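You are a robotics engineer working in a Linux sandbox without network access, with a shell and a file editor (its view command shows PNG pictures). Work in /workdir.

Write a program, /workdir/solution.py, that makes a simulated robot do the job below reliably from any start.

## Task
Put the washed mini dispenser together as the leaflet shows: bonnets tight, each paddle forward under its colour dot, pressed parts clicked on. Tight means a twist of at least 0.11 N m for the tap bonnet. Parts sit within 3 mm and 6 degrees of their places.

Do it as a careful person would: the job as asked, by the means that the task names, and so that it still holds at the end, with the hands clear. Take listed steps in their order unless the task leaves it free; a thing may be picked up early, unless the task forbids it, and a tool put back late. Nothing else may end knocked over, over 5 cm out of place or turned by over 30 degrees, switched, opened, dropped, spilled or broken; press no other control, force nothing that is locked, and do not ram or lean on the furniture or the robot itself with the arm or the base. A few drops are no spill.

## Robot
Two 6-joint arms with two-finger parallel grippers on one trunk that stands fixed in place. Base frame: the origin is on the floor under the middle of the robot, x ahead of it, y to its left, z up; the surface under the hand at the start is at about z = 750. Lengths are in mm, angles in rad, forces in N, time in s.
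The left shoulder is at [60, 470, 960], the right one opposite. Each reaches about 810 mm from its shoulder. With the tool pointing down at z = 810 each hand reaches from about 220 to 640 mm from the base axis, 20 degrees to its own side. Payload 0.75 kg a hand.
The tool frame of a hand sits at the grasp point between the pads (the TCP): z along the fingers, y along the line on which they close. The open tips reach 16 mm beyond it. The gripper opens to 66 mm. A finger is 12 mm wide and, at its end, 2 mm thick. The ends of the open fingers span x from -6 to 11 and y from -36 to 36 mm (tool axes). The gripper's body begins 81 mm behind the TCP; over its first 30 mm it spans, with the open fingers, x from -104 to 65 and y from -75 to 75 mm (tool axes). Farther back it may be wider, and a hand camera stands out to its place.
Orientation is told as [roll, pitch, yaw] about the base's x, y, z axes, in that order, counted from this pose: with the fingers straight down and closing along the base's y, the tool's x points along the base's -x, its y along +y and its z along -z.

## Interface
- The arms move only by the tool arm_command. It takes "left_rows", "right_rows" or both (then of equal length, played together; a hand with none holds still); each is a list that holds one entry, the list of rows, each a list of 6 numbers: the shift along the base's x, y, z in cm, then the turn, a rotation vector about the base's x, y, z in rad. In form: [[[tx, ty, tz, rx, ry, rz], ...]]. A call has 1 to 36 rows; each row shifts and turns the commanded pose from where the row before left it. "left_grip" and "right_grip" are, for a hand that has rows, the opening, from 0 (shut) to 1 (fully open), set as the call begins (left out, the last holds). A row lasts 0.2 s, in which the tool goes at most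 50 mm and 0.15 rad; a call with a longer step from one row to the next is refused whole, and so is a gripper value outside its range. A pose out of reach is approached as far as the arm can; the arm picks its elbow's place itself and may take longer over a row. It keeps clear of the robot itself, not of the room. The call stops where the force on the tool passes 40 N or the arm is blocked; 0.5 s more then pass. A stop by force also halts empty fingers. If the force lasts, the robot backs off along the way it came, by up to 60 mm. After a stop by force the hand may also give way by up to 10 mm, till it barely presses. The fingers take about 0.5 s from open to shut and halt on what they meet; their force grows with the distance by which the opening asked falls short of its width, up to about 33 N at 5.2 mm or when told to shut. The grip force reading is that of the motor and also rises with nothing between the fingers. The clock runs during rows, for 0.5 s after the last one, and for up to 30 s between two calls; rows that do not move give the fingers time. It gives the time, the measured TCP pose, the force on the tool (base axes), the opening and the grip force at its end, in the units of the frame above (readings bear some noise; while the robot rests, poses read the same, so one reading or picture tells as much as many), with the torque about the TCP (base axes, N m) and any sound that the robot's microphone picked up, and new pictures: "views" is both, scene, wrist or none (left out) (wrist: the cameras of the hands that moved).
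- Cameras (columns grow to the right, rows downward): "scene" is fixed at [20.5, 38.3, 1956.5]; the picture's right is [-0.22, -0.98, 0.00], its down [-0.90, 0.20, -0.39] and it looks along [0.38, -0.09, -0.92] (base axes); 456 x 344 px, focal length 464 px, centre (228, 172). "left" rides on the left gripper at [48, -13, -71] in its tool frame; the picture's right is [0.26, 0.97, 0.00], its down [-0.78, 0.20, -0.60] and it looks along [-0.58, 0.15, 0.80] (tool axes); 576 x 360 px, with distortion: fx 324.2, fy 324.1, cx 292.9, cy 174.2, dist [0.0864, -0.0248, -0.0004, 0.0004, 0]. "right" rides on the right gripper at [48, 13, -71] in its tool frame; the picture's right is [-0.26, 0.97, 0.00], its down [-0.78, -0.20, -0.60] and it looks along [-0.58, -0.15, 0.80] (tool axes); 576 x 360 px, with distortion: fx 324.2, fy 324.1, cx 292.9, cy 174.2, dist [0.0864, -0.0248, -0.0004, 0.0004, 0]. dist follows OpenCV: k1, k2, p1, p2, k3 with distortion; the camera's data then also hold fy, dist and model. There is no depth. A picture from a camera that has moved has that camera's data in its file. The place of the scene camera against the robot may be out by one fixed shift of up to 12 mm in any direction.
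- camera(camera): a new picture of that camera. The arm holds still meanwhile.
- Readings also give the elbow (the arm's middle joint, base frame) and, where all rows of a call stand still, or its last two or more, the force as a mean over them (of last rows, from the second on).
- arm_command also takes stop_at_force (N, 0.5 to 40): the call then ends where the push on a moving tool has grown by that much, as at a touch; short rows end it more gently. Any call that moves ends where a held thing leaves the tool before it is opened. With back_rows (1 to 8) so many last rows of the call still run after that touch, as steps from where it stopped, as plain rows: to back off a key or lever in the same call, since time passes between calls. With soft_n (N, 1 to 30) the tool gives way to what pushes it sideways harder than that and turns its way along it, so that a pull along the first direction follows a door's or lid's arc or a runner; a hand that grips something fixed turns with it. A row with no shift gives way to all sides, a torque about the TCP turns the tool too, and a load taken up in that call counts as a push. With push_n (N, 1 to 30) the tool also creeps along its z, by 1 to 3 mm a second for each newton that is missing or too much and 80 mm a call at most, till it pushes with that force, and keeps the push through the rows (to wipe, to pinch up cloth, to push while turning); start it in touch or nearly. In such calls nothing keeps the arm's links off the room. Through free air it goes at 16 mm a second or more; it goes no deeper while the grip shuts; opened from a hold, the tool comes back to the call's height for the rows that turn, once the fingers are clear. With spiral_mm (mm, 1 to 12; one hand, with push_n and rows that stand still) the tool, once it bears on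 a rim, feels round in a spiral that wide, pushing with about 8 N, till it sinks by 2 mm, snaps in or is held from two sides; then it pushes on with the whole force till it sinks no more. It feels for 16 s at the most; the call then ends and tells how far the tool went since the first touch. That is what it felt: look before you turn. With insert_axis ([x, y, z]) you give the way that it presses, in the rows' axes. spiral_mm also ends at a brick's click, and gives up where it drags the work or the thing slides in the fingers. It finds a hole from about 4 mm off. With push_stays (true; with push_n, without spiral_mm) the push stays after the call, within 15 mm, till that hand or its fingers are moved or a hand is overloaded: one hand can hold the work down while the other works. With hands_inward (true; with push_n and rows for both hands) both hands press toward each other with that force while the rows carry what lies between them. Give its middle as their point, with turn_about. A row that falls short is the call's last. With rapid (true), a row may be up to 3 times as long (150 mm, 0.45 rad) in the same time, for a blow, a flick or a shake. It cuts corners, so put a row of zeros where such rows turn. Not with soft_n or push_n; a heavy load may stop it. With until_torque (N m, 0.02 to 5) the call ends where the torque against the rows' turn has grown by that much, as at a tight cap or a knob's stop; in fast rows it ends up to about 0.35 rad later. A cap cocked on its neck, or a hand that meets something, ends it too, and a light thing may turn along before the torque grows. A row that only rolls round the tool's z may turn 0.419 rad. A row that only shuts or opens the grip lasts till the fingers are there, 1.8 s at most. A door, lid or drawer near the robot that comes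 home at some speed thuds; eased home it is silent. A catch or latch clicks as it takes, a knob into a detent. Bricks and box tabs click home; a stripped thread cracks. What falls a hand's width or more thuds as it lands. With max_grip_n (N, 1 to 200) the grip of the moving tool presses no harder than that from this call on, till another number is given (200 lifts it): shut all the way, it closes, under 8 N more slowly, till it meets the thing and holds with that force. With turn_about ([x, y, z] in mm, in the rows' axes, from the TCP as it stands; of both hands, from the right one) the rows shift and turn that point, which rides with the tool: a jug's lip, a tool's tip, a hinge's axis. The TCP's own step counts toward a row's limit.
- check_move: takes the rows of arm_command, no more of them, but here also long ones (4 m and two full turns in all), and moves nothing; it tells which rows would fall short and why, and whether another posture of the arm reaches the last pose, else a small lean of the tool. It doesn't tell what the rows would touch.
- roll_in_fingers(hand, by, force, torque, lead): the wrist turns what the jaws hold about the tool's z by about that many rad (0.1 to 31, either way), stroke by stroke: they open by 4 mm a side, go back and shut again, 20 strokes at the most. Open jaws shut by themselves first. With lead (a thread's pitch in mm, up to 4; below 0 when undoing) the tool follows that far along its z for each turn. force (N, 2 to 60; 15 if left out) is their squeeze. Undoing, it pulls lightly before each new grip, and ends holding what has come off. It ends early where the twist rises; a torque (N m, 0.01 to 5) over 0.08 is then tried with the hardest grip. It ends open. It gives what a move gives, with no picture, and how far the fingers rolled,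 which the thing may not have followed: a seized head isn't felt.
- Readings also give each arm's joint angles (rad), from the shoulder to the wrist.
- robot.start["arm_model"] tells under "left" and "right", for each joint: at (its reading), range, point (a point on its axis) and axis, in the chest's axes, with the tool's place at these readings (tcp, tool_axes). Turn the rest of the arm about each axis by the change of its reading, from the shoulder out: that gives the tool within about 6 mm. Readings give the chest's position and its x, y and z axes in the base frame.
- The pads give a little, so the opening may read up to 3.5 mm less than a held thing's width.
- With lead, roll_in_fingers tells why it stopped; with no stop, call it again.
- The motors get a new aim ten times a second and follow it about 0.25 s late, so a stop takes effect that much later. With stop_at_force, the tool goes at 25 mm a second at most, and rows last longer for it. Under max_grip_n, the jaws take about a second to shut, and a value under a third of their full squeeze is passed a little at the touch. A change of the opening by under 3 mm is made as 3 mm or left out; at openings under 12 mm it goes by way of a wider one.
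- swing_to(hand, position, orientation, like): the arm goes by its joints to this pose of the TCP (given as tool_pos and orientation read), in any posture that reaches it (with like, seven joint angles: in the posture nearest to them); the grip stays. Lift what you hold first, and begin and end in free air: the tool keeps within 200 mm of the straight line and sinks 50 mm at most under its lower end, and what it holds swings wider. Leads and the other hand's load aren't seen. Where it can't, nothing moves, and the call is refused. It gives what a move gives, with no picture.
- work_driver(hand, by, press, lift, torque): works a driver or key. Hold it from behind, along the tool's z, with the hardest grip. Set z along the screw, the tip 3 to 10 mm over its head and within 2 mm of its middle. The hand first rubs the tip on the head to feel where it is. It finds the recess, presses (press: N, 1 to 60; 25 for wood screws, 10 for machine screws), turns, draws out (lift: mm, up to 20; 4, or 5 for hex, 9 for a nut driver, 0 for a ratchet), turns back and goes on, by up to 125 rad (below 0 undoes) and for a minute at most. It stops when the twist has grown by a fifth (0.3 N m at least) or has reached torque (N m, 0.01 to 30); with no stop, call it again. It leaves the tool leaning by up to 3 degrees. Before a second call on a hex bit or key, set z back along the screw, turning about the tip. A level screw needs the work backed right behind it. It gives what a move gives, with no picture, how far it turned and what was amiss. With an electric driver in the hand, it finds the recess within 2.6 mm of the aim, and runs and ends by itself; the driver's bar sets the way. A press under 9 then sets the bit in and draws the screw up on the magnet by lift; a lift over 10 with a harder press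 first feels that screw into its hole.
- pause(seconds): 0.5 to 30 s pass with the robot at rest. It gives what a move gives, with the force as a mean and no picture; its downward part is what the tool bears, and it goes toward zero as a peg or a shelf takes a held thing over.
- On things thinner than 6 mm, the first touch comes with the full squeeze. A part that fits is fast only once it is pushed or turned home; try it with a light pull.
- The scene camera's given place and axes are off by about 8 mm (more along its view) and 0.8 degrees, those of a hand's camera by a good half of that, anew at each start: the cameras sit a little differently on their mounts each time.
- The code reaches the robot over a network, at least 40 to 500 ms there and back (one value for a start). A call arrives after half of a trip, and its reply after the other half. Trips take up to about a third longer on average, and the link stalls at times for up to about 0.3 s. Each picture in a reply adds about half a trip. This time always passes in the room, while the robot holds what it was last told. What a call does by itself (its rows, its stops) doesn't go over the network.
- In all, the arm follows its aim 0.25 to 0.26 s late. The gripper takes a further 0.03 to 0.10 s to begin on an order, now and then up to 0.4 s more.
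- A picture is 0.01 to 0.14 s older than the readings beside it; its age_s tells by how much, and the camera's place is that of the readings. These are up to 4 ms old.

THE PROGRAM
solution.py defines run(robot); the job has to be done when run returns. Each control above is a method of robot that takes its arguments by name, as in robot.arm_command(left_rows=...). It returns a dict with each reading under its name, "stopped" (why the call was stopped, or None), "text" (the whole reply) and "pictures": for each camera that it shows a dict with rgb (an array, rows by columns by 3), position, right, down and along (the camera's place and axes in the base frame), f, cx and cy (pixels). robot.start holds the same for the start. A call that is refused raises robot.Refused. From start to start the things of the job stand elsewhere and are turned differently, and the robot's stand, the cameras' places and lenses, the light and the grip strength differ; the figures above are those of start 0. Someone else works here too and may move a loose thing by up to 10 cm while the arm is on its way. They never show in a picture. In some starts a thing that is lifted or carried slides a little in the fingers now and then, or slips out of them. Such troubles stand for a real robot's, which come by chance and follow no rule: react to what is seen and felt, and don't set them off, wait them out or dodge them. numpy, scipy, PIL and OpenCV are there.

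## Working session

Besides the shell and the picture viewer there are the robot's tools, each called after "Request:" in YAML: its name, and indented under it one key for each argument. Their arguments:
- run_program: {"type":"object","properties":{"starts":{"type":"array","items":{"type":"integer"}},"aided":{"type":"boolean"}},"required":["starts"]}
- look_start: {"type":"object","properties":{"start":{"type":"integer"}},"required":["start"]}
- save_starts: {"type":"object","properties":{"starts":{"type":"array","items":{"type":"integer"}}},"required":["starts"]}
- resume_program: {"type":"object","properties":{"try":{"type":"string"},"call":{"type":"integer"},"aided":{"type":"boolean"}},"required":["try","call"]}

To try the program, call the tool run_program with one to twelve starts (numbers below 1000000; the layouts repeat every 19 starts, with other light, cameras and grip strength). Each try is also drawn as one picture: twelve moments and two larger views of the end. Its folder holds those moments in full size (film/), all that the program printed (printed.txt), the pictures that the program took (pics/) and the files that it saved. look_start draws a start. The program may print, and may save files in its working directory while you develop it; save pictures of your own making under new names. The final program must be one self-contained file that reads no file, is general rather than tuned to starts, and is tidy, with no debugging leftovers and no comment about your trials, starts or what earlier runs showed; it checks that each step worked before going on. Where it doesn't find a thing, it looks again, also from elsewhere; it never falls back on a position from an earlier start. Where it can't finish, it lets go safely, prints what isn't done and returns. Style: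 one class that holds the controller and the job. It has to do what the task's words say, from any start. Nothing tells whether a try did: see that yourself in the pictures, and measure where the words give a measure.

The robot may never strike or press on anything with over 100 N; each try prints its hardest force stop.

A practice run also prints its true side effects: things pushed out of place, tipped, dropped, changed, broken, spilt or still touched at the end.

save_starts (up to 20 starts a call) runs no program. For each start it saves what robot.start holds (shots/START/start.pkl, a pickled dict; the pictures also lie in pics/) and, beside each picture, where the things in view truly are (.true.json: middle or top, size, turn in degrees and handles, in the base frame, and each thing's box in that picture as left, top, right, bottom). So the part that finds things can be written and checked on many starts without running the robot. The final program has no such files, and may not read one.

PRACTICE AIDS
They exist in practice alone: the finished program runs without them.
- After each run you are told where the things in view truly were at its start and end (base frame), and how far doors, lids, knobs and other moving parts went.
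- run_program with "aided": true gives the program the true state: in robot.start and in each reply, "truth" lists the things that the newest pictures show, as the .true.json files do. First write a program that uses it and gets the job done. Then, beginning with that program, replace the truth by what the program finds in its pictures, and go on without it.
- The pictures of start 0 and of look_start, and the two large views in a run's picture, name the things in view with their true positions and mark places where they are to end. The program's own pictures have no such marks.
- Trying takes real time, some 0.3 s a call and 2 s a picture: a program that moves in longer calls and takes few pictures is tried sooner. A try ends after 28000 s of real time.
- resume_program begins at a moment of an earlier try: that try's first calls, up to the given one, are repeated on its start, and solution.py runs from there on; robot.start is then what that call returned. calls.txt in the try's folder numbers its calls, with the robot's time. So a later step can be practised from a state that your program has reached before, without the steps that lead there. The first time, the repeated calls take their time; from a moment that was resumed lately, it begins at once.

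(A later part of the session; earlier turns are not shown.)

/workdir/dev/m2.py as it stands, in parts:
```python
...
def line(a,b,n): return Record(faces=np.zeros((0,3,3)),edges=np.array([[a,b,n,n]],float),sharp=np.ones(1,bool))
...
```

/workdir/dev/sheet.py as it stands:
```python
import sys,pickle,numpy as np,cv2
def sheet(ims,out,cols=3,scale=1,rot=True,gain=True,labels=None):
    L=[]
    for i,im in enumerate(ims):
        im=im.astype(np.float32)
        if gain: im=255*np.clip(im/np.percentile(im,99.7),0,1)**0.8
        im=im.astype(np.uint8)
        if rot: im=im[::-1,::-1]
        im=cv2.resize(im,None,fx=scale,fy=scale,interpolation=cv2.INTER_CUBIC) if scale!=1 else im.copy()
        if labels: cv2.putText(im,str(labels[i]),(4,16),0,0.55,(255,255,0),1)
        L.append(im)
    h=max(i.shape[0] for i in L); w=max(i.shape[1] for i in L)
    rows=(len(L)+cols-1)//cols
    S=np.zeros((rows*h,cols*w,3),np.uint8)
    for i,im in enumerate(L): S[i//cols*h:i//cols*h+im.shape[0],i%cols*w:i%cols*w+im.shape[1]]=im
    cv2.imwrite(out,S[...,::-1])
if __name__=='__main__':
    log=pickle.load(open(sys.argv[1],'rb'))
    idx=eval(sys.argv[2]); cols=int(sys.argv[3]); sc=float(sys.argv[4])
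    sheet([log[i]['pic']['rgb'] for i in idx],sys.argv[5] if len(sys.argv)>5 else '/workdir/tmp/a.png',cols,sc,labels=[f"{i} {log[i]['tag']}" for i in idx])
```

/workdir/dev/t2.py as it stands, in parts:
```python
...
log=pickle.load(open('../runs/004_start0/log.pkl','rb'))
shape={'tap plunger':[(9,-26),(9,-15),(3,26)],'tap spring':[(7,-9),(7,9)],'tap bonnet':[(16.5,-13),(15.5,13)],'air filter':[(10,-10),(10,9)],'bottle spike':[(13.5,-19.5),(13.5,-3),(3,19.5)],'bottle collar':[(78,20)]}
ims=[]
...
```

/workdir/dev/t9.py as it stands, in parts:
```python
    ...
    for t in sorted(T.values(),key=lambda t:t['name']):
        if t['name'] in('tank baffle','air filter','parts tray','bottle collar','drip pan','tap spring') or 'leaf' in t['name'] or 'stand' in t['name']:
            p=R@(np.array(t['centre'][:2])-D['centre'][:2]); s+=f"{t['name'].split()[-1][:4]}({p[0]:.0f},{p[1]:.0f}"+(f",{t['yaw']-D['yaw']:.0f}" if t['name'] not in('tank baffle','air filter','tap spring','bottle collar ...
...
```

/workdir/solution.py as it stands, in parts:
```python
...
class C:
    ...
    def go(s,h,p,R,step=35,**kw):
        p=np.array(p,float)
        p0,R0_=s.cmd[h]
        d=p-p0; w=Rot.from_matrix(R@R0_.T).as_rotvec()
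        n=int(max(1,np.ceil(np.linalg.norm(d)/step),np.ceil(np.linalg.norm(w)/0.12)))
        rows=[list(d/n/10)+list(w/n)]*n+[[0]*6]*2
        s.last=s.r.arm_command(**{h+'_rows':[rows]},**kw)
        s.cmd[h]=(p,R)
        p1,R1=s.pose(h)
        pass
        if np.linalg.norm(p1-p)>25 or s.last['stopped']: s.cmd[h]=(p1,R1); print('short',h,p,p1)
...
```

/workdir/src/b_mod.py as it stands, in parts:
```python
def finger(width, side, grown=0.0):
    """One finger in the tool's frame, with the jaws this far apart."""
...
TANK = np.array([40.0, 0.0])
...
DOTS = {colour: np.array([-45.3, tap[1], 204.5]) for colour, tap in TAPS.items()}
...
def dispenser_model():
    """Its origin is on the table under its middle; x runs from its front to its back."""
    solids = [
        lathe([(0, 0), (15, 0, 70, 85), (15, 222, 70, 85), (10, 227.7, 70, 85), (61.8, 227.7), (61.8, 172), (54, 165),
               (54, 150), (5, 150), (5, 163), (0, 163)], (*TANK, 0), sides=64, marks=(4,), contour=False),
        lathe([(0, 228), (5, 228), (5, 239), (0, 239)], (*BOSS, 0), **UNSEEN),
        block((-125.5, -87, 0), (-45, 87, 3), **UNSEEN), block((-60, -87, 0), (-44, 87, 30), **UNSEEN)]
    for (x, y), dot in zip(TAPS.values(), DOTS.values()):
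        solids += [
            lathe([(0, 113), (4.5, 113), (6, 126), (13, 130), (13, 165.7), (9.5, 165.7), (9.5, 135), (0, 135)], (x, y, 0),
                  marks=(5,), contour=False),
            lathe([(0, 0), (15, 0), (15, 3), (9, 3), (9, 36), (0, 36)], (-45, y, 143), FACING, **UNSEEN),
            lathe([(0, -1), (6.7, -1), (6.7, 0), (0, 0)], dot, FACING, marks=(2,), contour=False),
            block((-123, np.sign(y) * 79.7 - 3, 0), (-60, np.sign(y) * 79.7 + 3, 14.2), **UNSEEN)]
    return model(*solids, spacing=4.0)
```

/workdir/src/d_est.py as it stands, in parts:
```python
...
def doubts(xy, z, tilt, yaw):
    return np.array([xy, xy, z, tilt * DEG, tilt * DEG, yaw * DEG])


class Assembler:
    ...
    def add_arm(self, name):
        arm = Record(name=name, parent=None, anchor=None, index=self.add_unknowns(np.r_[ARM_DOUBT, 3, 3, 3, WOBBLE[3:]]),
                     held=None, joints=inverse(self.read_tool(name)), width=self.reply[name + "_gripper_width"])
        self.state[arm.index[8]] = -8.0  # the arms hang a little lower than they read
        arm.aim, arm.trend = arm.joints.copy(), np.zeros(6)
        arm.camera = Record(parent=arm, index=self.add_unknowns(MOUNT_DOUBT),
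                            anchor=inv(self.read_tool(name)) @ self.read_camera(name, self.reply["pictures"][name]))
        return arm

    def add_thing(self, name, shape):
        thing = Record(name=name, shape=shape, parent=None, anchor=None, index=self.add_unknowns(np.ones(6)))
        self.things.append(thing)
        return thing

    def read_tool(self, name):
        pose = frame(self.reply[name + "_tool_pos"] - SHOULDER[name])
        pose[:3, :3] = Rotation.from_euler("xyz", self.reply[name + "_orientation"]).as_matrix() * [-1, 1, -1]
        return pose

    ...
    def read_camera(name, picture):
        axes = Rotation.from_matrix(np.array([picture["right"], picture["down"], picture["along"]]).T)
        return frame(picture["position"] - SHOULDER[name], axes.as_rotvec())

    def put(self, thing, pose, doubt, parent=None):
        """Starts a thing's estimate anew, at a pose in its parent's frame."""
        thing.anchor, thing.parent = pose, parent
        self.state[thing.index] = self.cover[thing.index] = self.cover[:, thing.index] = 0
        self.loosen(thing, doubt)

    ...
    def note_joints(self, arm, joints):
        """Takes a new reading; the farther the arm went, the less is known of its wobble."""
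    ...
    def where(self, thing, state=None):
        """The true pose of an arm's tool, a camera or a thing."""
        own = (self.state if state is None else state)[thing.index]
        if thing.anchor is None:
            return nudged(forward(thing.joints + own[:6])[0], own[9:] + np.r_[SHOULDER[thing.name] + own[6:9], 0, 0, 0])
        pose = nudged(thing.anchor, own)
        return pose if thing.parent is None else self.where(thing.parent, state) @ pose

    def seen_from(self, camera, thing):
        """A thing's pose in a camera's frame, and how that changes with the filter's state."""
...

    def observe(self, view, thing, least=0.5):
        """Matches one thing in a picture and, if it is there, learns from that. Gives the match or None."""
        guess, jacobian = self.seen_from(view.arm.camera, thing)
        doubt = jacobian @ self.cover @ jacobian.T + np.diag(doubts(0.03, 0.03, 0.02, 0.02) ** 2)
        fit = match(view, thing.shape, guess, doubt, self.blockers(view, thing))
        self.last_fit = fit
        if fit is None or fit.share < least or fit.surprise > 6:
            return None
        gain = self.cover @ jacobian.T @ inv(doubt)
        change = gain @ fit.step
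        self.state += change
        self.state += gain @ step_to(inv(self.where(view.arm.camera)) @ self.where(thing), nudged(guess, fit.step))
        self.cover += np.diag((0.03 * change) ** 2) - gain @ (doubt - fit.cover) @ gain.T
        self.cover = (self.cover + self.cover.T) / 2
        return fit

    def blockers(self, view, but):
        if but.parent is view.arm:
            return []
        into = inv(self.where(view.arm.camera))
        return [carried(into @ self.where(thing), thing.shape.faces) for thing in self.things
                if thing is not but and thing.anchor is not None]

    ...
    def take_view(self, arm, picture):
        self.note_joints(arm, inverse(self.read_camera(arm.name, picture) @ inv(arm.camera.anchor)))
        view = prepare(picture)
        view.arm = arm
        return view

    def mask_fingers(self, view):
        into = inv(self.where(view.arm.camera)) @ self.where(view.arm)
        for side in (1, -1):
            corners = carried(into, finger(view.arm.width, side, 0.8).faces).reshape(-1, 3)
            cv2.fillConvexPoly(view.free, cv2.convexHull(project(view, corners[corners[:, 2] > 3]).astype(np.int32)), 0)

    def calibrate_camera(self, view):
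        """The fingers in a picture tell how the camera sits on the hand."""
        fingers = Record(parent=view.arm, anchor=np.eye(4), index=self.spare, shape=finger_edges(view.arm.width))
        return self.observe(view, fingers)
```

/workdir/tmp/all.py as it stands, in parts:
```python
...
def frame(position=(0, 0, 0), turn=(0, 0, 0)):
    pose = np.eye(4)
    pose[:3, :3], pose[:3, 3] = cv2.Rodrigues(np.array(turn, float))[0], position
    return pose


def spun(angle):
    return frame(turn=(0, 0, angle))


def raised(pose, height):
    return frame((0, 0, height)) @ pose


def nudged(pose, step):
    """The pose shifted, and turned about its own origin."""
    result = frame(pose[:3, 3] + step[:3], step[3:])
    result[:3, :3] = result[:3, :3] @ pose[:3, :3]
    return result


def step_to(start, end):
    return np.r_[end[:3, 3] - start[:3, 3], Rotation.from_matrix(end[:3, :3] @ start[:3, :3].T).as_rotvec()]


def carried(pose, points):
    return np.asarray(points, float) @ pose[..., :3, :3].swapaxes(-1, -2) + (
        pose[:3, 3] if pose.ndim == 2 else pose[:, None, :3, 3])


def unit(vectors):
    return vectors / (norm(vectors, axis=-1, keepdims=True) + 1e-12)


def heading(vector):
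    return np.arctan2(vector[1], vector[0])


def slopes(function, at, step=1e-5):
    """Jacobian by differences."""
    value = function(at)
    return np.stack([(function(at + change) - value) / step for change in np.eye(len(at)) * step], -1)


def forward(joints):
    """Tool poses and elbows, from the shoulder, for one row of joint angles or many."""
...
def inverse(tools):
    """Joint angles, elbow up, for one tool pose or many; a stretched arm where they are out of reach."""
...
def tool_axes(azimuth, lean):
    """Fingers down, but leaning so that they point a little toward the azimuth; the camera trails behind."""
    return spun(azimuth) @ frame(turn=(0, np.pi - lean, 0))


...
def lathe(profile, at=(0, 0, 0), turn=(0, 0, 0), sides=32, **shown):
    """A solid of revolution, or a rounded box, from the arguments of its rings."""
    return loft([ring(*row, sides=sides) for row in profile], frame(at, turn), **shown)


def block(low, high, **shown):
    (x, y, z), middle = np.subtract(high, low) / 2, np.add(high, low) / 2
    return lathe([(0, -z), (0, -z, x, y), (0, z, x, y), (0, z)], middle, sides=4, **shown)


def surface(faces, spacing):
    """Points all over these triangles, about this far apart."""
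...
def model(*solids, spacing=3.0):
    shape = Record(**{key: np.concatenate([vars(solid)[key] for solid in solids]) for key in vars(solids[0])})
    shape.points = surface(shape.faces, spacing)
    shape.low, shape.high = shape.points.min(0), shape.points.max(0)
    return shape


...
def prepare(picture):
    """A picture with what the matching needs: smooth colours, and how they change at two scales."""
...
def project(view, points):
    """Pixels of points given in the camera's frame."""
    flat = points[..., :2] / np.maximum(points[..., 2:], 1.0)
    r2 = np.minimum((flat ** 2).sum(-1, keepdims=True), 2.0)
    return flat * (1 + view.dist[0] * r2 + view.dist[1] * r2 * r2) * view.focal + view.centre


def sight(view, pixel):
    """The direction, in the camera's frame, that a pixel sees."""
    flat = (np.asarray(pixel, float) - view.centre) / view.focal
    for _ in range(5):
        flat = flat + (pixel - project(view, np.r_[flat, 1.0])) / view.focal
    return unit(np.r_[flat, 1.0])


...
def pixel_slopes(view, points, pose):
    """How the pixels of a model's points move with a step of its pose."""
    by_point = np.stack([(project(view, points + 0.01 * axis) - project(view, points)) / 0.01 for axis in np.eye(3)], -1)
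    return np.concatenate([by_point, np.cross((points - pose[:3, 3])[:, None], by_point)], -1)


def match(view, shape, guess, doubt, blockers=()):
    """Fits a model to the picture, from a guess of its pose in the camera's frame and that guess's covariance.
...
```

View /workdir/tmp/a.png

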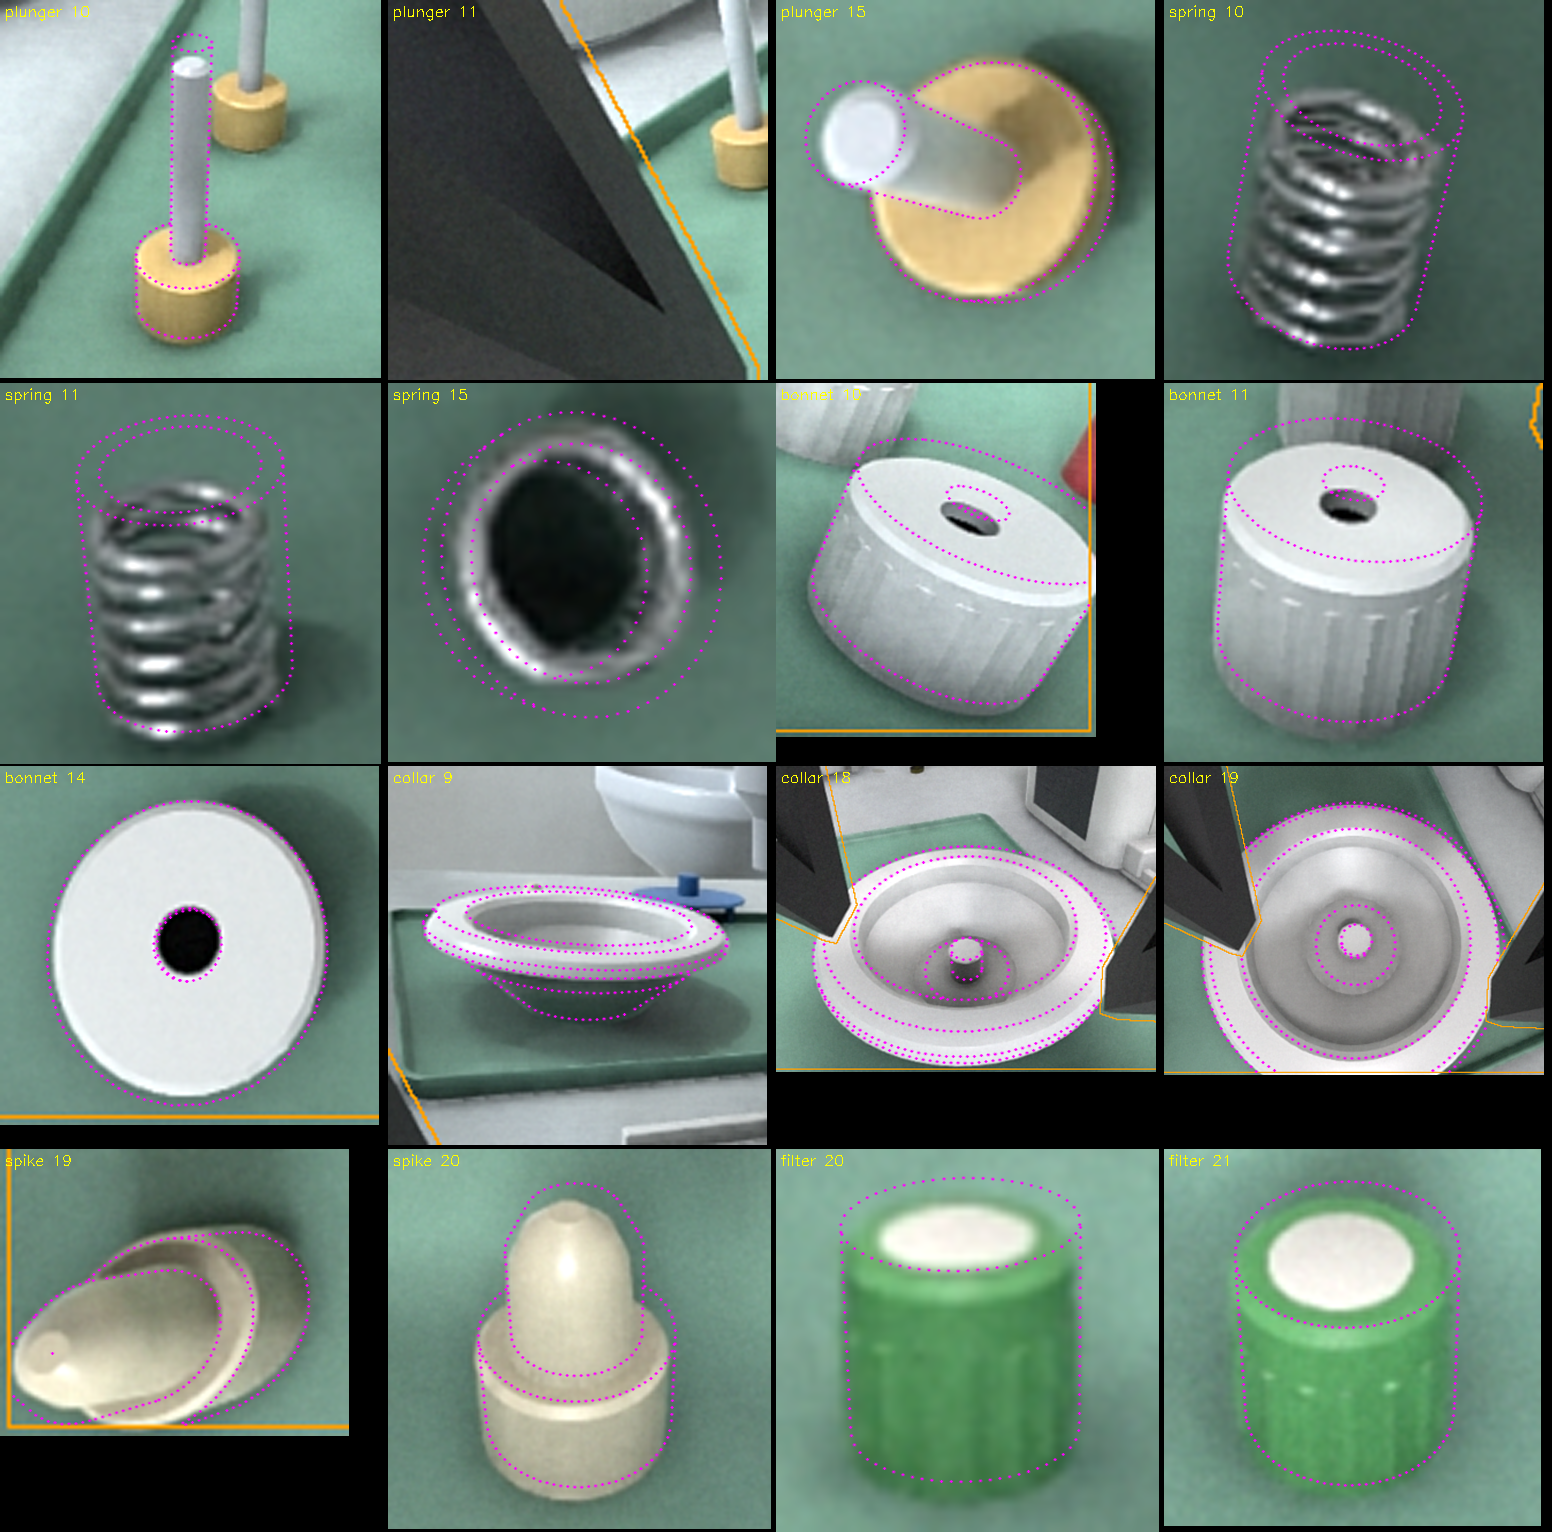

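```bash
cd /workdir && python3 - <<'E'
s=open('src/d_est.py').read()
a=s.index('    def observe(self'); b=s.index('    def blockers(')
s=s[:a]+'''    def learn(self, view, thing, fitter):
        """Lets the fitter correct a thing's expected pose in a picture, and spreads that over the filter's state."""
        self.note_joints(view.arm, view.joints)
        guess, jacobian = self.seen_from(view.arm.camera, thing)
        doubt = jacobian @ self.cover @ jacobian.T + np.diag(doubts(0.03, 0.03, 0.02, 0.02) ** 2)
        fit = fitter(guess, doubt)
        if fit:
            gain = self.cover @ jacobian.T @ inv(doubt)
            change = gain @ fit.step
            self.state += change
            self.state += gain @ step_to(inv(self.where(view.arm.camera)) @ self.where(thing), nudged(guess, fit.step))
            self.cover += np.diag((0.03 * change) ** 2) - gain @ (doubt - fit.cover) @ gain.T
            self.cover = (self.cover + self.cover.T) / 2
        return fit

    def observe(self, view, thing, least=0.55):
        """Whether a thing shows where it is expected; if so, its estimate and the arm's get better."""
        def fitter(guess, doubt):
            fit = self.last_fit = match(view, thing.shape, guess, doubt, self.blockers(view, thing))
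            return fit if fit and fit.share > least and fit.surprise < 6 else None
        return self.learn(view, thing, fitter) is not None

'''+s[b:]
s=s.replace('''        self.note_joints(arm, inverse(self.read_camera(arm.name, picture) @ inv(arm.camera.anchor)))
        view = prepare(picture)
        view.arm = arm
        return view
''','''        view = prepare(picture)
        view.arm, view.joints = arm, inverse(self.read_camera(arm.name, picture) @ inv(arm.camera.anchor))
        self.note_joints(arm, view.joints)
        return view

    def snap(self, arm):
        view = self.take_view(arm, self.robot.camera(camera=arm.name)["pictures"][arm.name])
        self.mask_fingers(view)
        return view
''')
s=s.replace("held=None, joints=","joints=")
open('src/d_est.py','w').write(s)
E
cat >> src/b_mod.py <<'E'


def hand_points(width):
    """Points on the fingers and on the rest of the hand, in the tool's frame, and the gap that each has to keep."""
    fingers = FINGER_POINTS + [0, width / 2, 0]
    points = np.vstack([fingers, fingers * [1, -1, 1], PALM_POINTS])
    return points, np.interp(points[:, 2], [-80, -10], [5.0, 1.5])


FINGER_POINTS = np.vstack([surface(finger(0, 1).faces, 7.0), [p for p in surface(finger(0, 1).faces, 3.0) if p[2] > -8]])
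PALM_POINTS = model(block((-30, -75, -111), (30, 75, -81)), block((-104, -30, -140), (65, 30, -81)),
                    block((36, -30, -90), (65, 30, -68)), block((-45, -45, -215), (45, 45, -111)), spacing=11.0).points
E
cat > src/e_mov.py <<'E'

    # ------------------------------------------------------------ moving

    def joints_for(self, arm, poses):
        """The joint readings at which the tool truly has this pose, or these."""
        own = self.state[arm.index]
        return inverse(frame(-SHOULDER[arm.name] - own[6:9] - own[9:12]) @ poses) - own[:6]

    def call(self, arm, control, **arguments):
        """One of the robot's controls, with its readings taken in."""
        self.reply = getattr(self.robot, control)(**arguments)
        self.note_joints(arm, inverse(self.read_tool(arm.name)))
        arm.width = self.reply[arm.name + "_gripper_width"]
        return self.reply

    def send(self, arm, steps, grip=None, **options):
        rows = (np.array(steps) * [0.1, 0.1, 0.1, 1, 1, 1]).tolist()
        if grip is not None:
            options[arm.name + "_grip"] = grip / 66
        return self.call(arm, "arm_command", **{arm.name + "_rows": [rows]}, **options)

    def follow(self, arm, path, pace=32.0, **options):
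        """Goes through rows of joint angles, each joint commanded ahead by its play. False if it was stopped."""
        aims, before, start = [arm.aim], arm.joints, arm.joints
        for joints in path:
            moving = np.abs(joints - before) > 2e-4
            trend = np.where(moving, np.sign(joints - before), arm.trend)
            if (PLAY * (trend != arm.trend)).max() > 0.006:
                aims.append(np.where(moving, before + 0.8 * trend * PLAY, aims[-1]))
            aims.append(np.where(moving, joints + trend * PLAY, aims[-1]))
            before, arm.trend = joints, trend
        steps = []
        for first, last in zip(aims, aims[1:]):
            poses = forward(np.linspace(first, last, 9))[0]
            span = 8 * max(norm(step_to(a, b).reshape(2, 3), axis=1) @ [1, 60] for a, b in zip(poses, poses[1:]))
            count = int(max(span / pace, norm(last - first) / 0.13)) + 1
            shares = np.linspace(0, 1, count + 1)
            if last is aims[-1] and span > 6:
                shares = np.r_[shares[:-1], 1 - np.array([0.4, 0.12, 0]) / count]
            poses = forward(first + shares[:, None] * (last - first))[0]
            steps += [step_to(a, b) for a, b in zip(poses, poses[1:])]
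        stopped = None
        for at in range(0, len(steps), 36):
            stopped = stopped or self.send(arm, steps[at:at + 36], **options)["stopped"]
        trailing = arm.joints + arm.trend * PLAY
        arm.aim = np.where(np.abs(arm.joints - start) > 1e-3, trailing, np.clip(aims[-1], arm.joints - PLAY, arm.joints + PLAY))
        return not stopped

    def settle(self, arm, goal, point=(0, 0, 0), within=0.3):
        """Brings a point of the tool to where the goal pose has it; the stiff joints rather rest than turn back."""
        spot, weights = frame(point), np.array([1, 1, 0.5, 50, 50, 30])
        for _ in range(8):
            here = self.where(arm) @ spot
            error = step_to(here, goal @ spot) * weights
            if norm(error[:3]) < within and norm(error[3:]) < 2.5 * within:
                return True
            angles = arm.joints + self.state[arm.index[:6]]
            origin = forward(angles)[0] @ spot
            rows = slopes(lambda q: step_to(origin, forward(q)[0] @ spot), angles) * weights[:, None]
            change, stiffness = np.zeros(6), np.full(6, 10.0)
            for _ in range(3):
                stiffness[(change * arm.trend < 0) & (np.abs(change) < 0.3 * PLAY) & (PLAY > 0.006)] = 1e4
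                change = np.linalg.solve(rows.T @ rows + np.diag(stiffness ** 2), rows.T @ error)
            if not self.follow(arm, [arm.joints + change]):
                break
        return False

    def grip(self, arm, width, **options):
        return self.send(arm, np.zeros((1, 6)), grip=width, **options)

    # ------------------------------------------------------------ planning

    def obstacles(self, arm, but=()):
        """All that the arm has to keep off, as a tree of points."""
        other = self.left if arm is self.right else self.right
        points = [carried(self.where(thing), thing.shape.points) for thing in self.things
                  if thing.anchor is not None and thing.parent is not arm and not any(thing is b for b in but)]
        return cKDTree(np.vstack(points + [carried(self.where(other), PALM_POINTS)]), balanced_tree=False)

    def clearances(self, arm, joints, tree, width, load=None):
        """For each row of joint angles, the room to spare round the arm and its load; negative where out of reach."""
        own = self.state[arm.index]
        base = SHOULDER[arm.name] + own[6:9]
        tools, elbows = forward(joints + own[:6])
        points, gaps = hand_points(width)
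        if load is not None:
            points, gaps = np.vstack([points, load]), np.r_[gaps, np.zeros(len(load))]
        points = carried(tools, points) + base
        wrists = tools[:, :3, 3] - HAND * tools[:, :3, 2]
        forearms = np.linspace(elbows, wrists, 8).swapaxes(0, 1) + base
        room = np.minimum(tree.query(points, distance_upper_bound=25)[0], points[..., 2] - TABLE) - gaps
        room = np.minimum(room.min(1), tree.query(forearms, distance_upper_bound=70)[0].min(1) - 50)
        return np.where(((joints > JOINT_LOW) & (joints < JOINT_HIGH)).all(1), np.minimum(room, 20), -99)

    def load_of(self, arm):
        held = [thing for thing in self.things if thing.parent is arm]
        if held:
            points = held[0].shape.points
            return carried(inv(self.where(arm)) @ self.where(held[0]), points[::len(points) // 500 + 1])

    def route(self, arm, goal):
        """A clear way by the joints to these joint angles, going up and back as far as needed, or None."""
        tree, load, start = self.obstacles(arm), self.load_of(arm), arm.joints

        def vias(joints):
            tool = forward(joints)[0]
            back = -unit(tool[:3, 3] * [1, 1, 0])
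            return [joints] + [np.clip(inverse(frame(up * UP + draw * back) @ tool), JOINT_LOW + 0.03, JOINT_HIGH - 0.03)
                               for up, draw in ((50, 0), (50, 50), (120, 20), (110, 110), (200, 70), (320, 150))]

        def length(a, b):
            return norm((b - a) * [550, 550, 350, 120, 200, 60])

        spare = self.clearances(arm, np.clip([start, goal], JOINT_LOW + 1e-3, JOINT_HIGH - 1e-3), tree, arm.width, load)
        known = {}

        def clear(a, b):
            key = a.tobytes(), b.tobytes()
            if key not in known and length(a, b) > 1:
                way = np.clip(np.linspace(a, b, int(length(a, b) / 18) + 3)[1:], JOINT_LOW + 1e-3, JOINT_HIGH - 1e-3)
                need = [min(15, spare[0] - 1 + 0.1 * length(q, start), spare[1] - 1 + 0.1 * length(q, goal)) for q in way]
                known[key] = (self.clearances(arm, way, tree, arm.width, load) >= need).all()
            return known.get(key, True)

        ways = [[start, out, back, goal] for out, back in product(vias(start), vias(goal))]
        for way in sorted(ways, key=lambda w: sum(map(length, w, w[1:]))):
            if all(map(clear, way, way[1:])):
                return [b for a, b in zip(way, way[1:]) if length(a, b) > 1] or [goal]
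        return None

    def travel(self, arm, goal, **options):
        way = self.route(arm, goal)
        return way is not None and self.follow(arm, way, **options)

    def glide(self, arm, goal, **options):
        """Takes the tool to a pose along a straight line."""
        here = self.where(arm)
        step = step_to(here, goal)
        shares = np.linspace(0, 1, int(max(norm(step[:3]) / 20, norm(step[3:]) / 0.1)) + 2)
        path = self.joints_for(arm, np.array([nudged(here, share * step) for share in shares]))
        return self.follow(arm, np.clip(path[1:] - path[0] + arm.joints, JOINT_LOW - 0.1, JOINT_HIGH + 0.03), **options)

    def viewpoint(self, arm, target, distance, slope, azimuth, low=0.15):
        """The tool pose from which the camera sees the target between the open fingers, low by that share."""
        mount = inv(self.where(arm)) @ self.where(arm.camera)
        ray = mount[:3, :3] @ unit(np.array([0.05 if arm is self.left else -0.05, -low, 1.0]))
        tool = tool_axes(azimuth, 0) @ spun(np.arctan2(ray[1], -ray[0]))
        tool = frame(turn=np.cross(UP, spun(azimuth)[:3, 0]) * (slope - np.arcsin(ray[2]))) @ tool
        tool[:3, 3] = target - tool[:3, :3] @ (mount[:3, 3] + distance * ray)
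        return tool

    def look(self, arm, target, distance, slope, swing=0.0, low=0.15):
        """A picture of a place from about that far, that steep, and swung that far from the shoulder's side; or None."""
        azimuth, tree = heading(target - SHOULDER[arm.name]) + swing, self.obstacles(arm)
        changes = sorted(product((0, 25, 50, 90, 140), (0, -8, 8, -16, -26), (0, 15, -15, 35, -35)),
                         key=lambda c: c[0] / 3 + abs(c[1]) + abs(c[2]) / 2)
        poses = [self.viewpoint(arm, target, distance + more, slope + steeper * DEG, azimuth + aside * DEG, low)
                 for more, steeper, aside in changes]
        for joints in self.joints_for(arm, np.array(poses)):
            if self.clearances(arm, joints[None], tree, arm.width, self.load_of(arm))[0] > 12 and self.travel(arm, joints):
                return self.snap(arm)
        return None

    def park(self, arm):
        side = np.sign(SHOULDER[arm.name][1])
        return self.travel(arm, self.joints_for(arm, frame((300, 450 * side, 1080)) @ tool_axes(0, 0.2)))
E
cat > src/f_fnd.py <<'E'

    # ------------------------------------------------------------ finding things

    def on_level(self, view, pixel, height):
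        """Where a pixel's line of sight meets a level."""
        camera = self.where(view.arm.camera)
        ray = camera[:3, :3] @ sight(view, pixel)
        return camera[:3, 3] + ray * (height - camera[2, 3]) / min(ray[2], -0.02)

    def spot_dispenser(self, view):
        """Looks for the red dot with the blue dot beside it, and for the rest of the dispenser round them."""
        tint, dots = np.log(view.smooth + 10), np.array(list(DOTS.values()))
        blobs = []
        for strength in (tint[..., 0] - tint[..., 1], tint[..., 2] - tint[..., 0]):
            _, _, stats, centres = cv2.connectedComponentsWithStats(np.uint8(strength > 0.4) & view.free)
            blobs.append(centres[(stats[:, 4] > 25) & (stats[:, 4] < 1200)])
        for pixels in product(*blobs):
            red, blue = (self.on_level(view, pixel, TABLE + dots[0, 2]) for pixel in pixels)
            yaw = heading(red - blue) - np.pi / 2
            if abs(norm(red - blue) / norm(dots[0] - dots[1]) - 1) > 0.3 or abs(yaw) > 0.8:
                continue

            def through_dots(guess, doubt):
                points = carried(guess, dots)
                rows = pixel_slopes(view, points, guess).reshape(4, 6)
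                cover = inv(inv(doubt) + rows.T @ rows)
                return Record(step=cover @ rows.T @ (pixels - project(view, points)).ravel(), cover=cover)

            before = self.state.copy(), self.cover.copy()
            self.put(self.dispenser, frame((red + blue) / 2, yaw * UP) @ frame(-dots.mean(0)), doubts(60, 0.01, 0.01, 15))
            self.learn(view, self.dispenser, through_dots)
            if self.observe(view, self.dispenser, least=0.75):
                return True
            (self.state, self.cover), self.dispenser.anchor = before, None
        return False

    def find_dispenser(self, arm):
        for y, azimuth in ((-75, 0), (-75, -0.3), (-75, 0.3), (-220, 0), (40, 0)):
            pose = self.viewpoint(arm, np.array([200, y, 1150]), 0, 35 * DEG, azimuth, low=0.3)
            if self.travel(arm, self.joints_for(arm, pose)) and self.spot_dispenser(self.snap(arm)):
                return True
        return False

    def calibrate(self, arm, swings):
        """Pictures of the dispenser from several postures tell the arm's errors."""
        seen = 0
        for spot, distance, slope, swing in swings:
            view = self.look(arm, carried(self.where(self.dispenser), spot), distance, slope * DEG, swing * DEG)
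            seen += view is not None and self.observe(view, self.dispenser)
        return seen
E
python3 - <<'E'
s=open('/workdir/src/b_mod.py').read()
s=s.replace('''lathe([(0, 0), (15, 0, 70, 85), (15, 222, 70, 85), (10, 227.7, 70, 85), (61.8, 227.7), (61.8, 172), (54, 165),
               (54, 150), (5, 150), (5, 163), (0, 163)]''','''lathe([(0, 0), (24, 0, 61, 76), (24, 221, 61, 76), (17, 226.5, 61, 76), (61.7, 226.5), (61.7, 158), (54, 150),
               (6, 150), (6, 163), (0, 163)]''').replace('165.7','165.1').replace('-90.9','-89.5').replace('48.3','48.1').replace('-45.3','-44.1').replace('204.5','203.5').replace('6.7','6.9').replace('(-45, y, 143)','(-44, y, 139)').replace('(-45, 87, 3)','(-44, 87, 3)').replace('9.5, ','9.58, ').replace('[-89.58, ','[-89.5, ').replace("(0, -1), (6.9, -1)","(0, -0.3), (6.9, -0.3)").replace('(*TANK, 0), sides=64','(*TANK, 0), sides=64').replace('(0, 0), (24, 0, 61, 76), (24, 221, 61, 76)','(0, 0), (24, 0, 60, 76), (24, 221, 60, 76)')
open('/workdir/src/b_mod.py','w').write(s)
E
cat > dev/devkit.py <<'E'


import pickle, time, traceback, os
np.set_printoptions(linewidth=200, suppress=True, precision=2)
DG = np.array([1, 1, 1, 57.3, 57.3, 57.3])


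class Counted:
    def __init__(s, robot):
        s.robot, s.start, s.Refused, s.n, s.calls, s.truth, s.owner = robot, robot.start, robot.Refused, 0, [], {}, None
        s.note(robot.start)

    def note(s, r):
        for t in r.get('truth') or []:
            L = s.truth.setdefault(t['name'], [])
            L[:] = [u for u in L if np.linalg.norm(np.subtract(u['centre'], t['centre'])) > 12 and t['name'] in ('tap spring', 'tap plunger', 'tap bonnet', 'parts tray')][-3:] + [t]

    def __getattr__(s, name):
        f = getattr(s.robot, name)
        def g(**kw):
            t = time.time(); r = f(**kw); s.n += 1; s.note(r)
            s.calls.append(dict(n=s.n, name=name, kw=kw, real=time.time() - t, reply={k: v for k, v in r.items() if k != 'pictures'}))
            return r
        return g


class Dev(Assembler):
    def __init__(s, robot):
        s.pics = []; s.tag = ''; s.t0 = time.time(); s.lines = open('dev.txt', 'w')
        super().__init__(Counted(robot))

    def log(s, *a):
        print(f"[{s.robot.n} {time.time()-s.t0:.0f}s]", *a, file=s.lines, flush=True)

    def take_view(s, arm, picture):
        v = super().take_view(arm, picture); v.no = len(s.pics)
        s.pics.append(dict(tag=s.tag, h=arm.name, pic=picture, n=s.robot.n, width=arm.width, joints=v.joints, cam=s.where(arm.camera), tool=s.where(arm), fits=[],
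                           things={t.name: s.where(t) for t in s.things if t.anchor is not None}, truth=s.robot.calls[-1]['reply'].get('truth') if s.robot.calls else None))
        return v

    def observe(s, view, thing, *a, **k):
        ok = super().observe(view, thing, *a, **k); f = s.last_fit; name = getattr(thing, 'name', 'fingers')
        s.log('pic', view.no, view.arm.name, name, 'OK' if ok else 'NO', f and f"share {f.share:.2f} n {f.count} surprise {f.surprise:.1f} step {f.step*DG}")
        s.pics[view.no]['fits'].append((name, ok, inv(s.where(view.arm.camera)) @ s.where(thing)))
        s.pics[view.no]['cam'] = s.where(view.arm.camera); s.pics[view.no]['tool'] = s.where(view.arm)
        return ok

    def checkpoint(s, name):
        d = {k: v for k, v in vars(s).items() if k not in ('robot', 'pics', 'lines', 't0', 'last_fit')}
        pickle.dump(d, open(f'cp_{s.robot.n}.pkl', 'wb')); s.log('CHECKPOINT', name, s.robot.n)

    def dump(s):
        pickle.dump(dict(pics=s.pics, calls=s.robot.calls, start=s.robot.start), open('log.pkl', 'wb'))


def run(robot):
    j = Dev(robot)
    try:
        experiment(j)
    except Exception:
        traceback.print_exc(); j.log(traceback.format_exc())
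    j.dump(); print('calls', j.robot.n, 'pics', len(j.pics), 'real', round(time.time() - j.t0))
E
cat > dev/mk.sh <<'E'
#!/bin/bash
cd /workdir; cat src/[a-y]_*.py dev/devkit.py dev/$1.py > solution.py; python3 -c "import solution"
E
chmod +x dev/mk.sh
cat > dev/x1.py <<'E'
def experiment(j):
    try: print('files', os.getcwd(), os.listdir('/workdir')[:4])
    except Exception as e: print('no files', e)
    R, L = j.right, j.left
    for arm in (R, L): j.calibrate_camera(j.take_view(arm, j.reply['pictures'][arm.name]))
    j.log('park', j.park(L))
    j.log('find', j.find_dispenser(R), j.where(j.dispenser)[:3, 3])
    j.calibrate(R, [((-30, 0, 200), 290, 45, -10), ((-30, 0, 200), 250, 55, 15), ((-70, 0, 170), 220, 30, -45), ((-70, 0, 170), 220, 45, 15), ((-70, 0, 150), 230, 60, -30), ((0, 0, 200), 250, 60, -25)])
    j.log(j.state[R.index[:6]] * 57.3, j.state[R.index[6:9]], j.state[R.camera.index] * DG, j.where(j.dispenser)[:3, 3])
    D = j.where(j.dispenser); tr = lambda n, i=0: np.array(sorted(j.robot.truth[n], key=lambda t: t['centre'])[i]['centre'])
    # servo test
    for spot, az, lean in (((-130, -48, 215), 0.2, 0.2), ((-170, 30, 60), 0.6, 0.3), ((-170, -200, 90), 0.3, 0), ((40, 0, 290), 0.7, 0.5)):
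        goal = frame(carried(D, spot)) @ tool_axes(az, lean)
        ok = j.travel(R, j.joints_for(R, raised(goal, 30))); j.log('travel', ok, step_to(j.where(R), raised(goal, 30)) * DG)
        for h in (12, 3):
            j.glide(R, raised(goal, h)); j.log(' glide', step_to(j.where(R), raised(goal, h)) * DG)
        n = j.robot.n; ok = j.settle(R, raised(goal, 2)); j.log(' settle', ok, j.robot.n - n, step_to(j.where(R), raised(goal, 2)) * DG)
        j.glide(R, raised(goal, -10)); j.log(' down', step_to(j.where(R), raised(goal, -10)) * DG)
        j.glide(R, raised(goal, 10)); j.log(' up', step_to(j.where(R), raised(goal, 10)) * DG)
    j.put(j.add_thing('wall', model(block((120, -600, 0), (130, -110, 270)), block((-200, -460, 0), (120, -130, 50)), block((-200, 130, 0), (120, 500, 50)), spacing=10.0)), D, doubts(.1, .1, .1, .1))
    def shoot(arm, tag, p, views):
        j.tag = tag
        for d, s, w in views:
            v = j.look(arm, np.array(p, float), d, s * DEG, w * DEG)
            if v is None: j.log('no view', tag, d, s, w)
    W = j.things[-1]; W.shape.faces = W.shape.faces[:0]
    shoot(R, 'tank', carried(D, (40, 0, 165)), [(200, 68, 0), (200, 65, -35)])
    shoot(R, 'boss', carried(D, (100, -76, 232)), [(140, 40, 0), (150, 25, -20), (150, 50, 20)])
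    shoot(R, 'bay', carried(D, (-90, 0, 10)), [(220, 55, -35), (200, 35, -30), (200, 40, 25)])
    shoot(R, 'plunger', (360, -300, 770), [(170, 25, -20), (150, 45, 20), (160, 70, -30)])
    shoot(R, 'bonnet', (350, -379, 765), [(160, 25, 0), (150, 50, 40)])
    shoot(R, 'paddle', (375, -467, 765), [(170, 25, 60), (170, 28, -70), (160, 50, 45), (160, 55, -45), (170, 80, 0)])
    shoot(R, 'grille', (477, -385, 770), [(190, 28, 55), (200, 55, 0), (200, 70, 50), (200, 40, -45)])
    shoot(R, 'pan', (563, -385, 770), [(200, 60, 0), (200, 45, 35), (200, 45, -45)])
    j.park(R)
    j.calibrate(L, [((-30, 0, 200), 300, 45, 20), ((-70, 0, 170), 230, 30, 35), ((-70, 0, 170), 230, 50, 5), ((-70, 0, 150), 230, 55, 40)])
    shoot(L, 'collar', (400, 160, 780), [(220, 22, 30), (200, 60, 20), (200, 40, -10), (200, 80, 50)])
    shoot(L, 'spike', (395, 295, 772), [(150, 25, 20), (150, 55, -30)])
    shoot(L, 'filter', (505, 285, 765), [(160, 35, 20), (150, 65, -30)])
    shoot(L, 'baffle', (534, 372, 770), [(200, 24, 0), (180, 30, 50), (180, 55, -30)])
    # one hand seen by the other
    j.tag = 'hand'
    for az in (0.0, 1.57):
        j.travel(R, j.joints_for(R, frame((310, -20, 990)) @ tool_axes(az, 0)))
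        shoot(L, 'hand', (310, -20, 1060), [(300, 15, 0)])
E
dev/mk.sh x1
```

```text
(no output)
```

Request:
run_program:
  starts: [0]
  aided: true

```text
start 0: the program ran to its end; ended at 305 s after 156 calls; force stops 0; side effects: none; picture: runs/008_start0/film.png
truly, at the start (base frame, mm): mini dispenser middle [501.0, -90.0, 870.0], turned -90.0 degrees; bottle collar middle [400.0, 160.0, 778.0], turned -90.0 degrees; tap plunger middle [343.0, -273.0, 780.0], turned -90.0 degrees; tap spring middle [343.0, -323.0, 763.0], turned -90.0 degrees; tap plunger middle [405.0, -273.0, 780.0], turned -90.0 degrees; tap spring middle [405.0, -323.0, 763.0], turned -90.0 degrees; drip pan middle [563.0, -385.0, 766.0], turned -90.0 degrees; drip grille middle [477.0, -385.0, 769.0], turned -90.0 degrees; tank baffle middle [534.0, 372.0, 770.0], turned 73.0 degrees; bottle spike middle [395.0, 295.0, 773.0], turned -90.0 degrees; air filter middle [505.0, 285.0, 764.0], turned -90.0 degrees; tap bonnet middle [343.0, -379.0, 767.0], turned -90.0 degrees; red paddle middle [375.0, -437.0, 764.0], turned -90.0 degrees; tap bonnet middle [405.0, -379.0, 767.0], turned -90.0 degrees; blue paddle middle [375.0, -497.0, 764.0], turned -90.0 degrees; parts tray middle [455.0, 205.0, 756.0], turned -90.0 degrees
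truly, at the end (base frame, mm): mini dispenser middle [501.0, -90.0, 870.0], turned -90.0 degrees; bottle collar middle [400.0, 160.0, 778.0], turned -90.0 degrees; tap plunger middle [343.0, -273.0, 780.0], turned -90.0 degrees; tap spring middle [343.0, -323.0, 763.0], turned -90.0 degrees; tap plunger middle [405.0, -273.0, 780.0], turned -90.0 degrees; tap spring middle [405.0, -323.0, 763.0], turned -90.0 degrees; drip pan middle [563.0, -385.0, 766.0], turned -90.0 degrees; drip grille middle [477.0, -385.0, 769.0], turned -90.0 degrees; tank baffle middle [534.0, 372.0, 770.0], turned 73.0 degrees; bottle spike middle [395.0, 295.0, 773.0], turned -90.0 degrees; air filter middle [505.0, 285.0, 764.0], turned -90.0 degrees; tap bonnet middle [343.0, -379.0, 767.0], turned -90.0 degrees; red paddle middle [375.0, -437.0, 764.0], turned -90.0 degrees; tap bonnet middle [405.0, -379.0, 767.0], turned -90.0 degrees; blue paddle middle [375.0, -497.0, 764.0], turned -90.0 degrees; parts tray middle [455.0, 205.0, 756.0], turned -90.0 degrees
truly, parts that move: blue cold water paddle turns from 0 (shut) to 20 (open) degrees: -0 at the start, -0 to -0 on the way, -0 at the end; red hot water paddle turns from 0 (shut) to 20 (open) degrees: -0 at the start, -0 to -0 on the way, -0 at the end
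files /workdir/runs/008_start0 ['src', 'NOTES.md', 'shots', 'solution.py']
calls 156 pics 51 real 338
```

```bash
cd /workdir && cat runs/008_start0/dev.txt
python3 - <<'E'
import pickle,sys,numpy as np
sys.path.insert(0,'dev')
from sheet import sheet
L=pickle.load(open('runs/008_start0/log.pkl','rb'))
P=L['pics']
for n in('camera','arm_command'): print(n,np.mean([c['real'] for c in L['calls'] if c['name']==n]))
print([(len(list(c['kw'].values())[0][0]),round(c['real'],1)) for c in L['calls'] if c['name']=='arm_command'][:30])
sheet([p['pic']['rgb'] for p in P[2:27]],'tmp/a.png',5,0.62,labels=[f"{i+2} {p['tag']}" for i,p in enumerate(P[2:27])])
sheet([p['pic']['rgb'] for p in P[27:]],'tmp/b.png',5,0.62,labels=[f"{i+27} {p['tag']}" for i,p in enumerate(P[27:])])
E
```

```text
[0 0s] pic 0 right fingers OK share 0.99 n 216 surprise 1.3 step [ 1.29  2.33 -0.83  0.41  0.24 -0.27]
[0 1s] pic 1 left fingers OK share 1.00 n 223 surprise 2.1 step [ 0.09 -4.61 -5.6   0.03 -0.05  0.57]
[1 6s] park True
[3 12s] pic 2 right dispenser OK share 0.98 n 120 surprise 1.0 step [ 2.01 -1.23  2.7   0.02  0.86  0.31]
[3 12s] find True [ 506.74 -111.49  750.  ]
[5 17s] pic 3 right dispenser OK share 0.99 n 158 surprise 1.4 step [ 1.86 -5.23 -0.32  1.06  0.07 -0.12]
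[7 22s] pic 4 right dispenser OK share 0.99 n 191 surprise 1.4 step [-0.69  0.97 -0.35 -0.   -0.07  0.03]
[9 28s] pic 5 right dispenser OK share 1.00 n 185 surprise 1.3 step [ 0.82  0.39 -0.26  0.06  0.04 -0.05]
[11 34s] pic 6 right dispenser OK share 0.99 n 176 surprise 1.6 step [ 0.05 -0.68  0.26  0.14  0.09  0.13]
[13 38s] pic 7 right dispenser OK share 0.97 n 186 surprise 1.7 step [ 0.08  0.17 -0.51 -0.08 -0.03 -0.14]
[15 41s] pic 8 right dispenser OK share 0.99 n 178 surprise 1.3 step [-0.14 -0.22 -0.35 -0.04 -0.01 -0.01]
[15 41s] [-0.65 -0.38 -0.24 -2.72 -0.99 -2.27] [-0.62  0.03 -8.41] [ 2.08 -0.42  2.49  0.13 -0.46  0.36] [ 513.   -105.46  750.  ]
[16 44s] travel True [ 2.36  1.35 -2.78  0.47  0.79  0.18]
[17 45s]  glide [ 0.94  0.61  0.37 -0.13 -0.38 -0.05]
[18 47s]  glide [-0.46  0.28 -0.07  0.24  0.37 -0.16]
[26 55s]  settle False 8 [ 0.62 -1.34  1.81  0.02 -0.13  0.01]
[27 56s]  down [-0.01  1.05 -1.77 -0.24 -0.01  0.11]
[28 57s]  up [-0.58 -1.33 -0.52  0.33 -0.18  0.22]
[29 60s] travel True [ 1.97  3.66  0.67 -0.13 -0.29 -0.32]
[30 61s]  glide [ 0.86 -1.11 -0.51 -0.17  0.32 -0.2 ]
[31 62s]  glide [ 0.22  1.89  0.35 -0.26 -0.55  0.48]
[39 69s]  settle False 8 [ 0.18 -1.44  0.16  0.18 -0.01  0.1 ]
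[40 70s]  down [ 2.01  3.11  0.59  0.29 -0.27 -0.32]
[41 72s]  up [-0.34 -1.29  2.45  0.41 -0.12  0.18]
[42 75s] travel True [ 0.5  -2.57 -9.7  -0.79  0.73  0.35]
[43 76s]  glide [-0.18  0.47  2.75  0.15 -0.4  -0.23]
[44 77s]  glide [-0.46  0.48 -1.    0.18  0.01 -0.17]
[52 86s]  settle False 8 [ 1.64 -0.31  1.46  0.04 -0.26 -0.13]
[53 87s]  down [-2.2  -0.01 -0.6  -0.03  0.23  0.13]
[54 89s]  up [ 0.12 -1.51 -0.3  -0.23  0.1  -0.18]
[55 93s] travel True [-4.96 -3.27  9.5   0.29 -0.4   0.14]
[56 95s]  glide [ 0.81 -1.18  6.03  0.09 -0.93 -0.23]
[57 96s]  glide [-0.4   1.15  0.16  0.26  0.07  0.03]
[65 103s]  settle False 8 [-1.37 -1.91 -6.56 -0.67  0.73 -0.18]
[66 105s]  down [ 1.05  0.27  3.65  0.31 -0.22  0.3 ]
[67 107s]  up [ 0.35  1.59 -4.7  -0.16  0.18 -0.01]
[121 239s] pic 34 left dispenser OK share 0.97 n 156 surprise 2.0 step [  0.34  -5.61 -11.97  -0.89   1.32   0.15]
[123 243s] pic 35 left dispenser OK share 1.00 n 168 surprise 1.6 step [-0.09 -2.14 -0.6   0.38  0.07 -0.02]
[125 247s] pic 36 left dispenser OK share 1.00 n 131 surprise 0.8 step [ 0.7   0.25 -0.17 -0.1   0.04  0.01]
[127 251s] pic 37 left dispenser OK share 1.00 n 157 surprise 0.6 step [ 0.2  -0.11  0.18 -0.01  0.07  0.01]
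camera 1.1817008670495481
arm_command 2.526953723943122
[(21, 5.2), (14, 3.7), (13, 3.4), (10, 3.0), (19, 4.3), (18, 4.4), (13, 2.6), (5, 1.9), (11, 2.7), (5, 1.5), (3, 1.8), (1, 0.8), (1, 0.7), (2, 1.0), (1, 1.0), (2, 0.8), (2, 1.5), (1, 0.7), (2, 1.1), (3, 0.9), (4, 1.1), (10, 2.9), (4, 1.2), (4, 1.3), (2, 1.4), (1, 0.7), (1, 0.7), (3, 0.9), (1, 0.6), (1, 0.6)]
```

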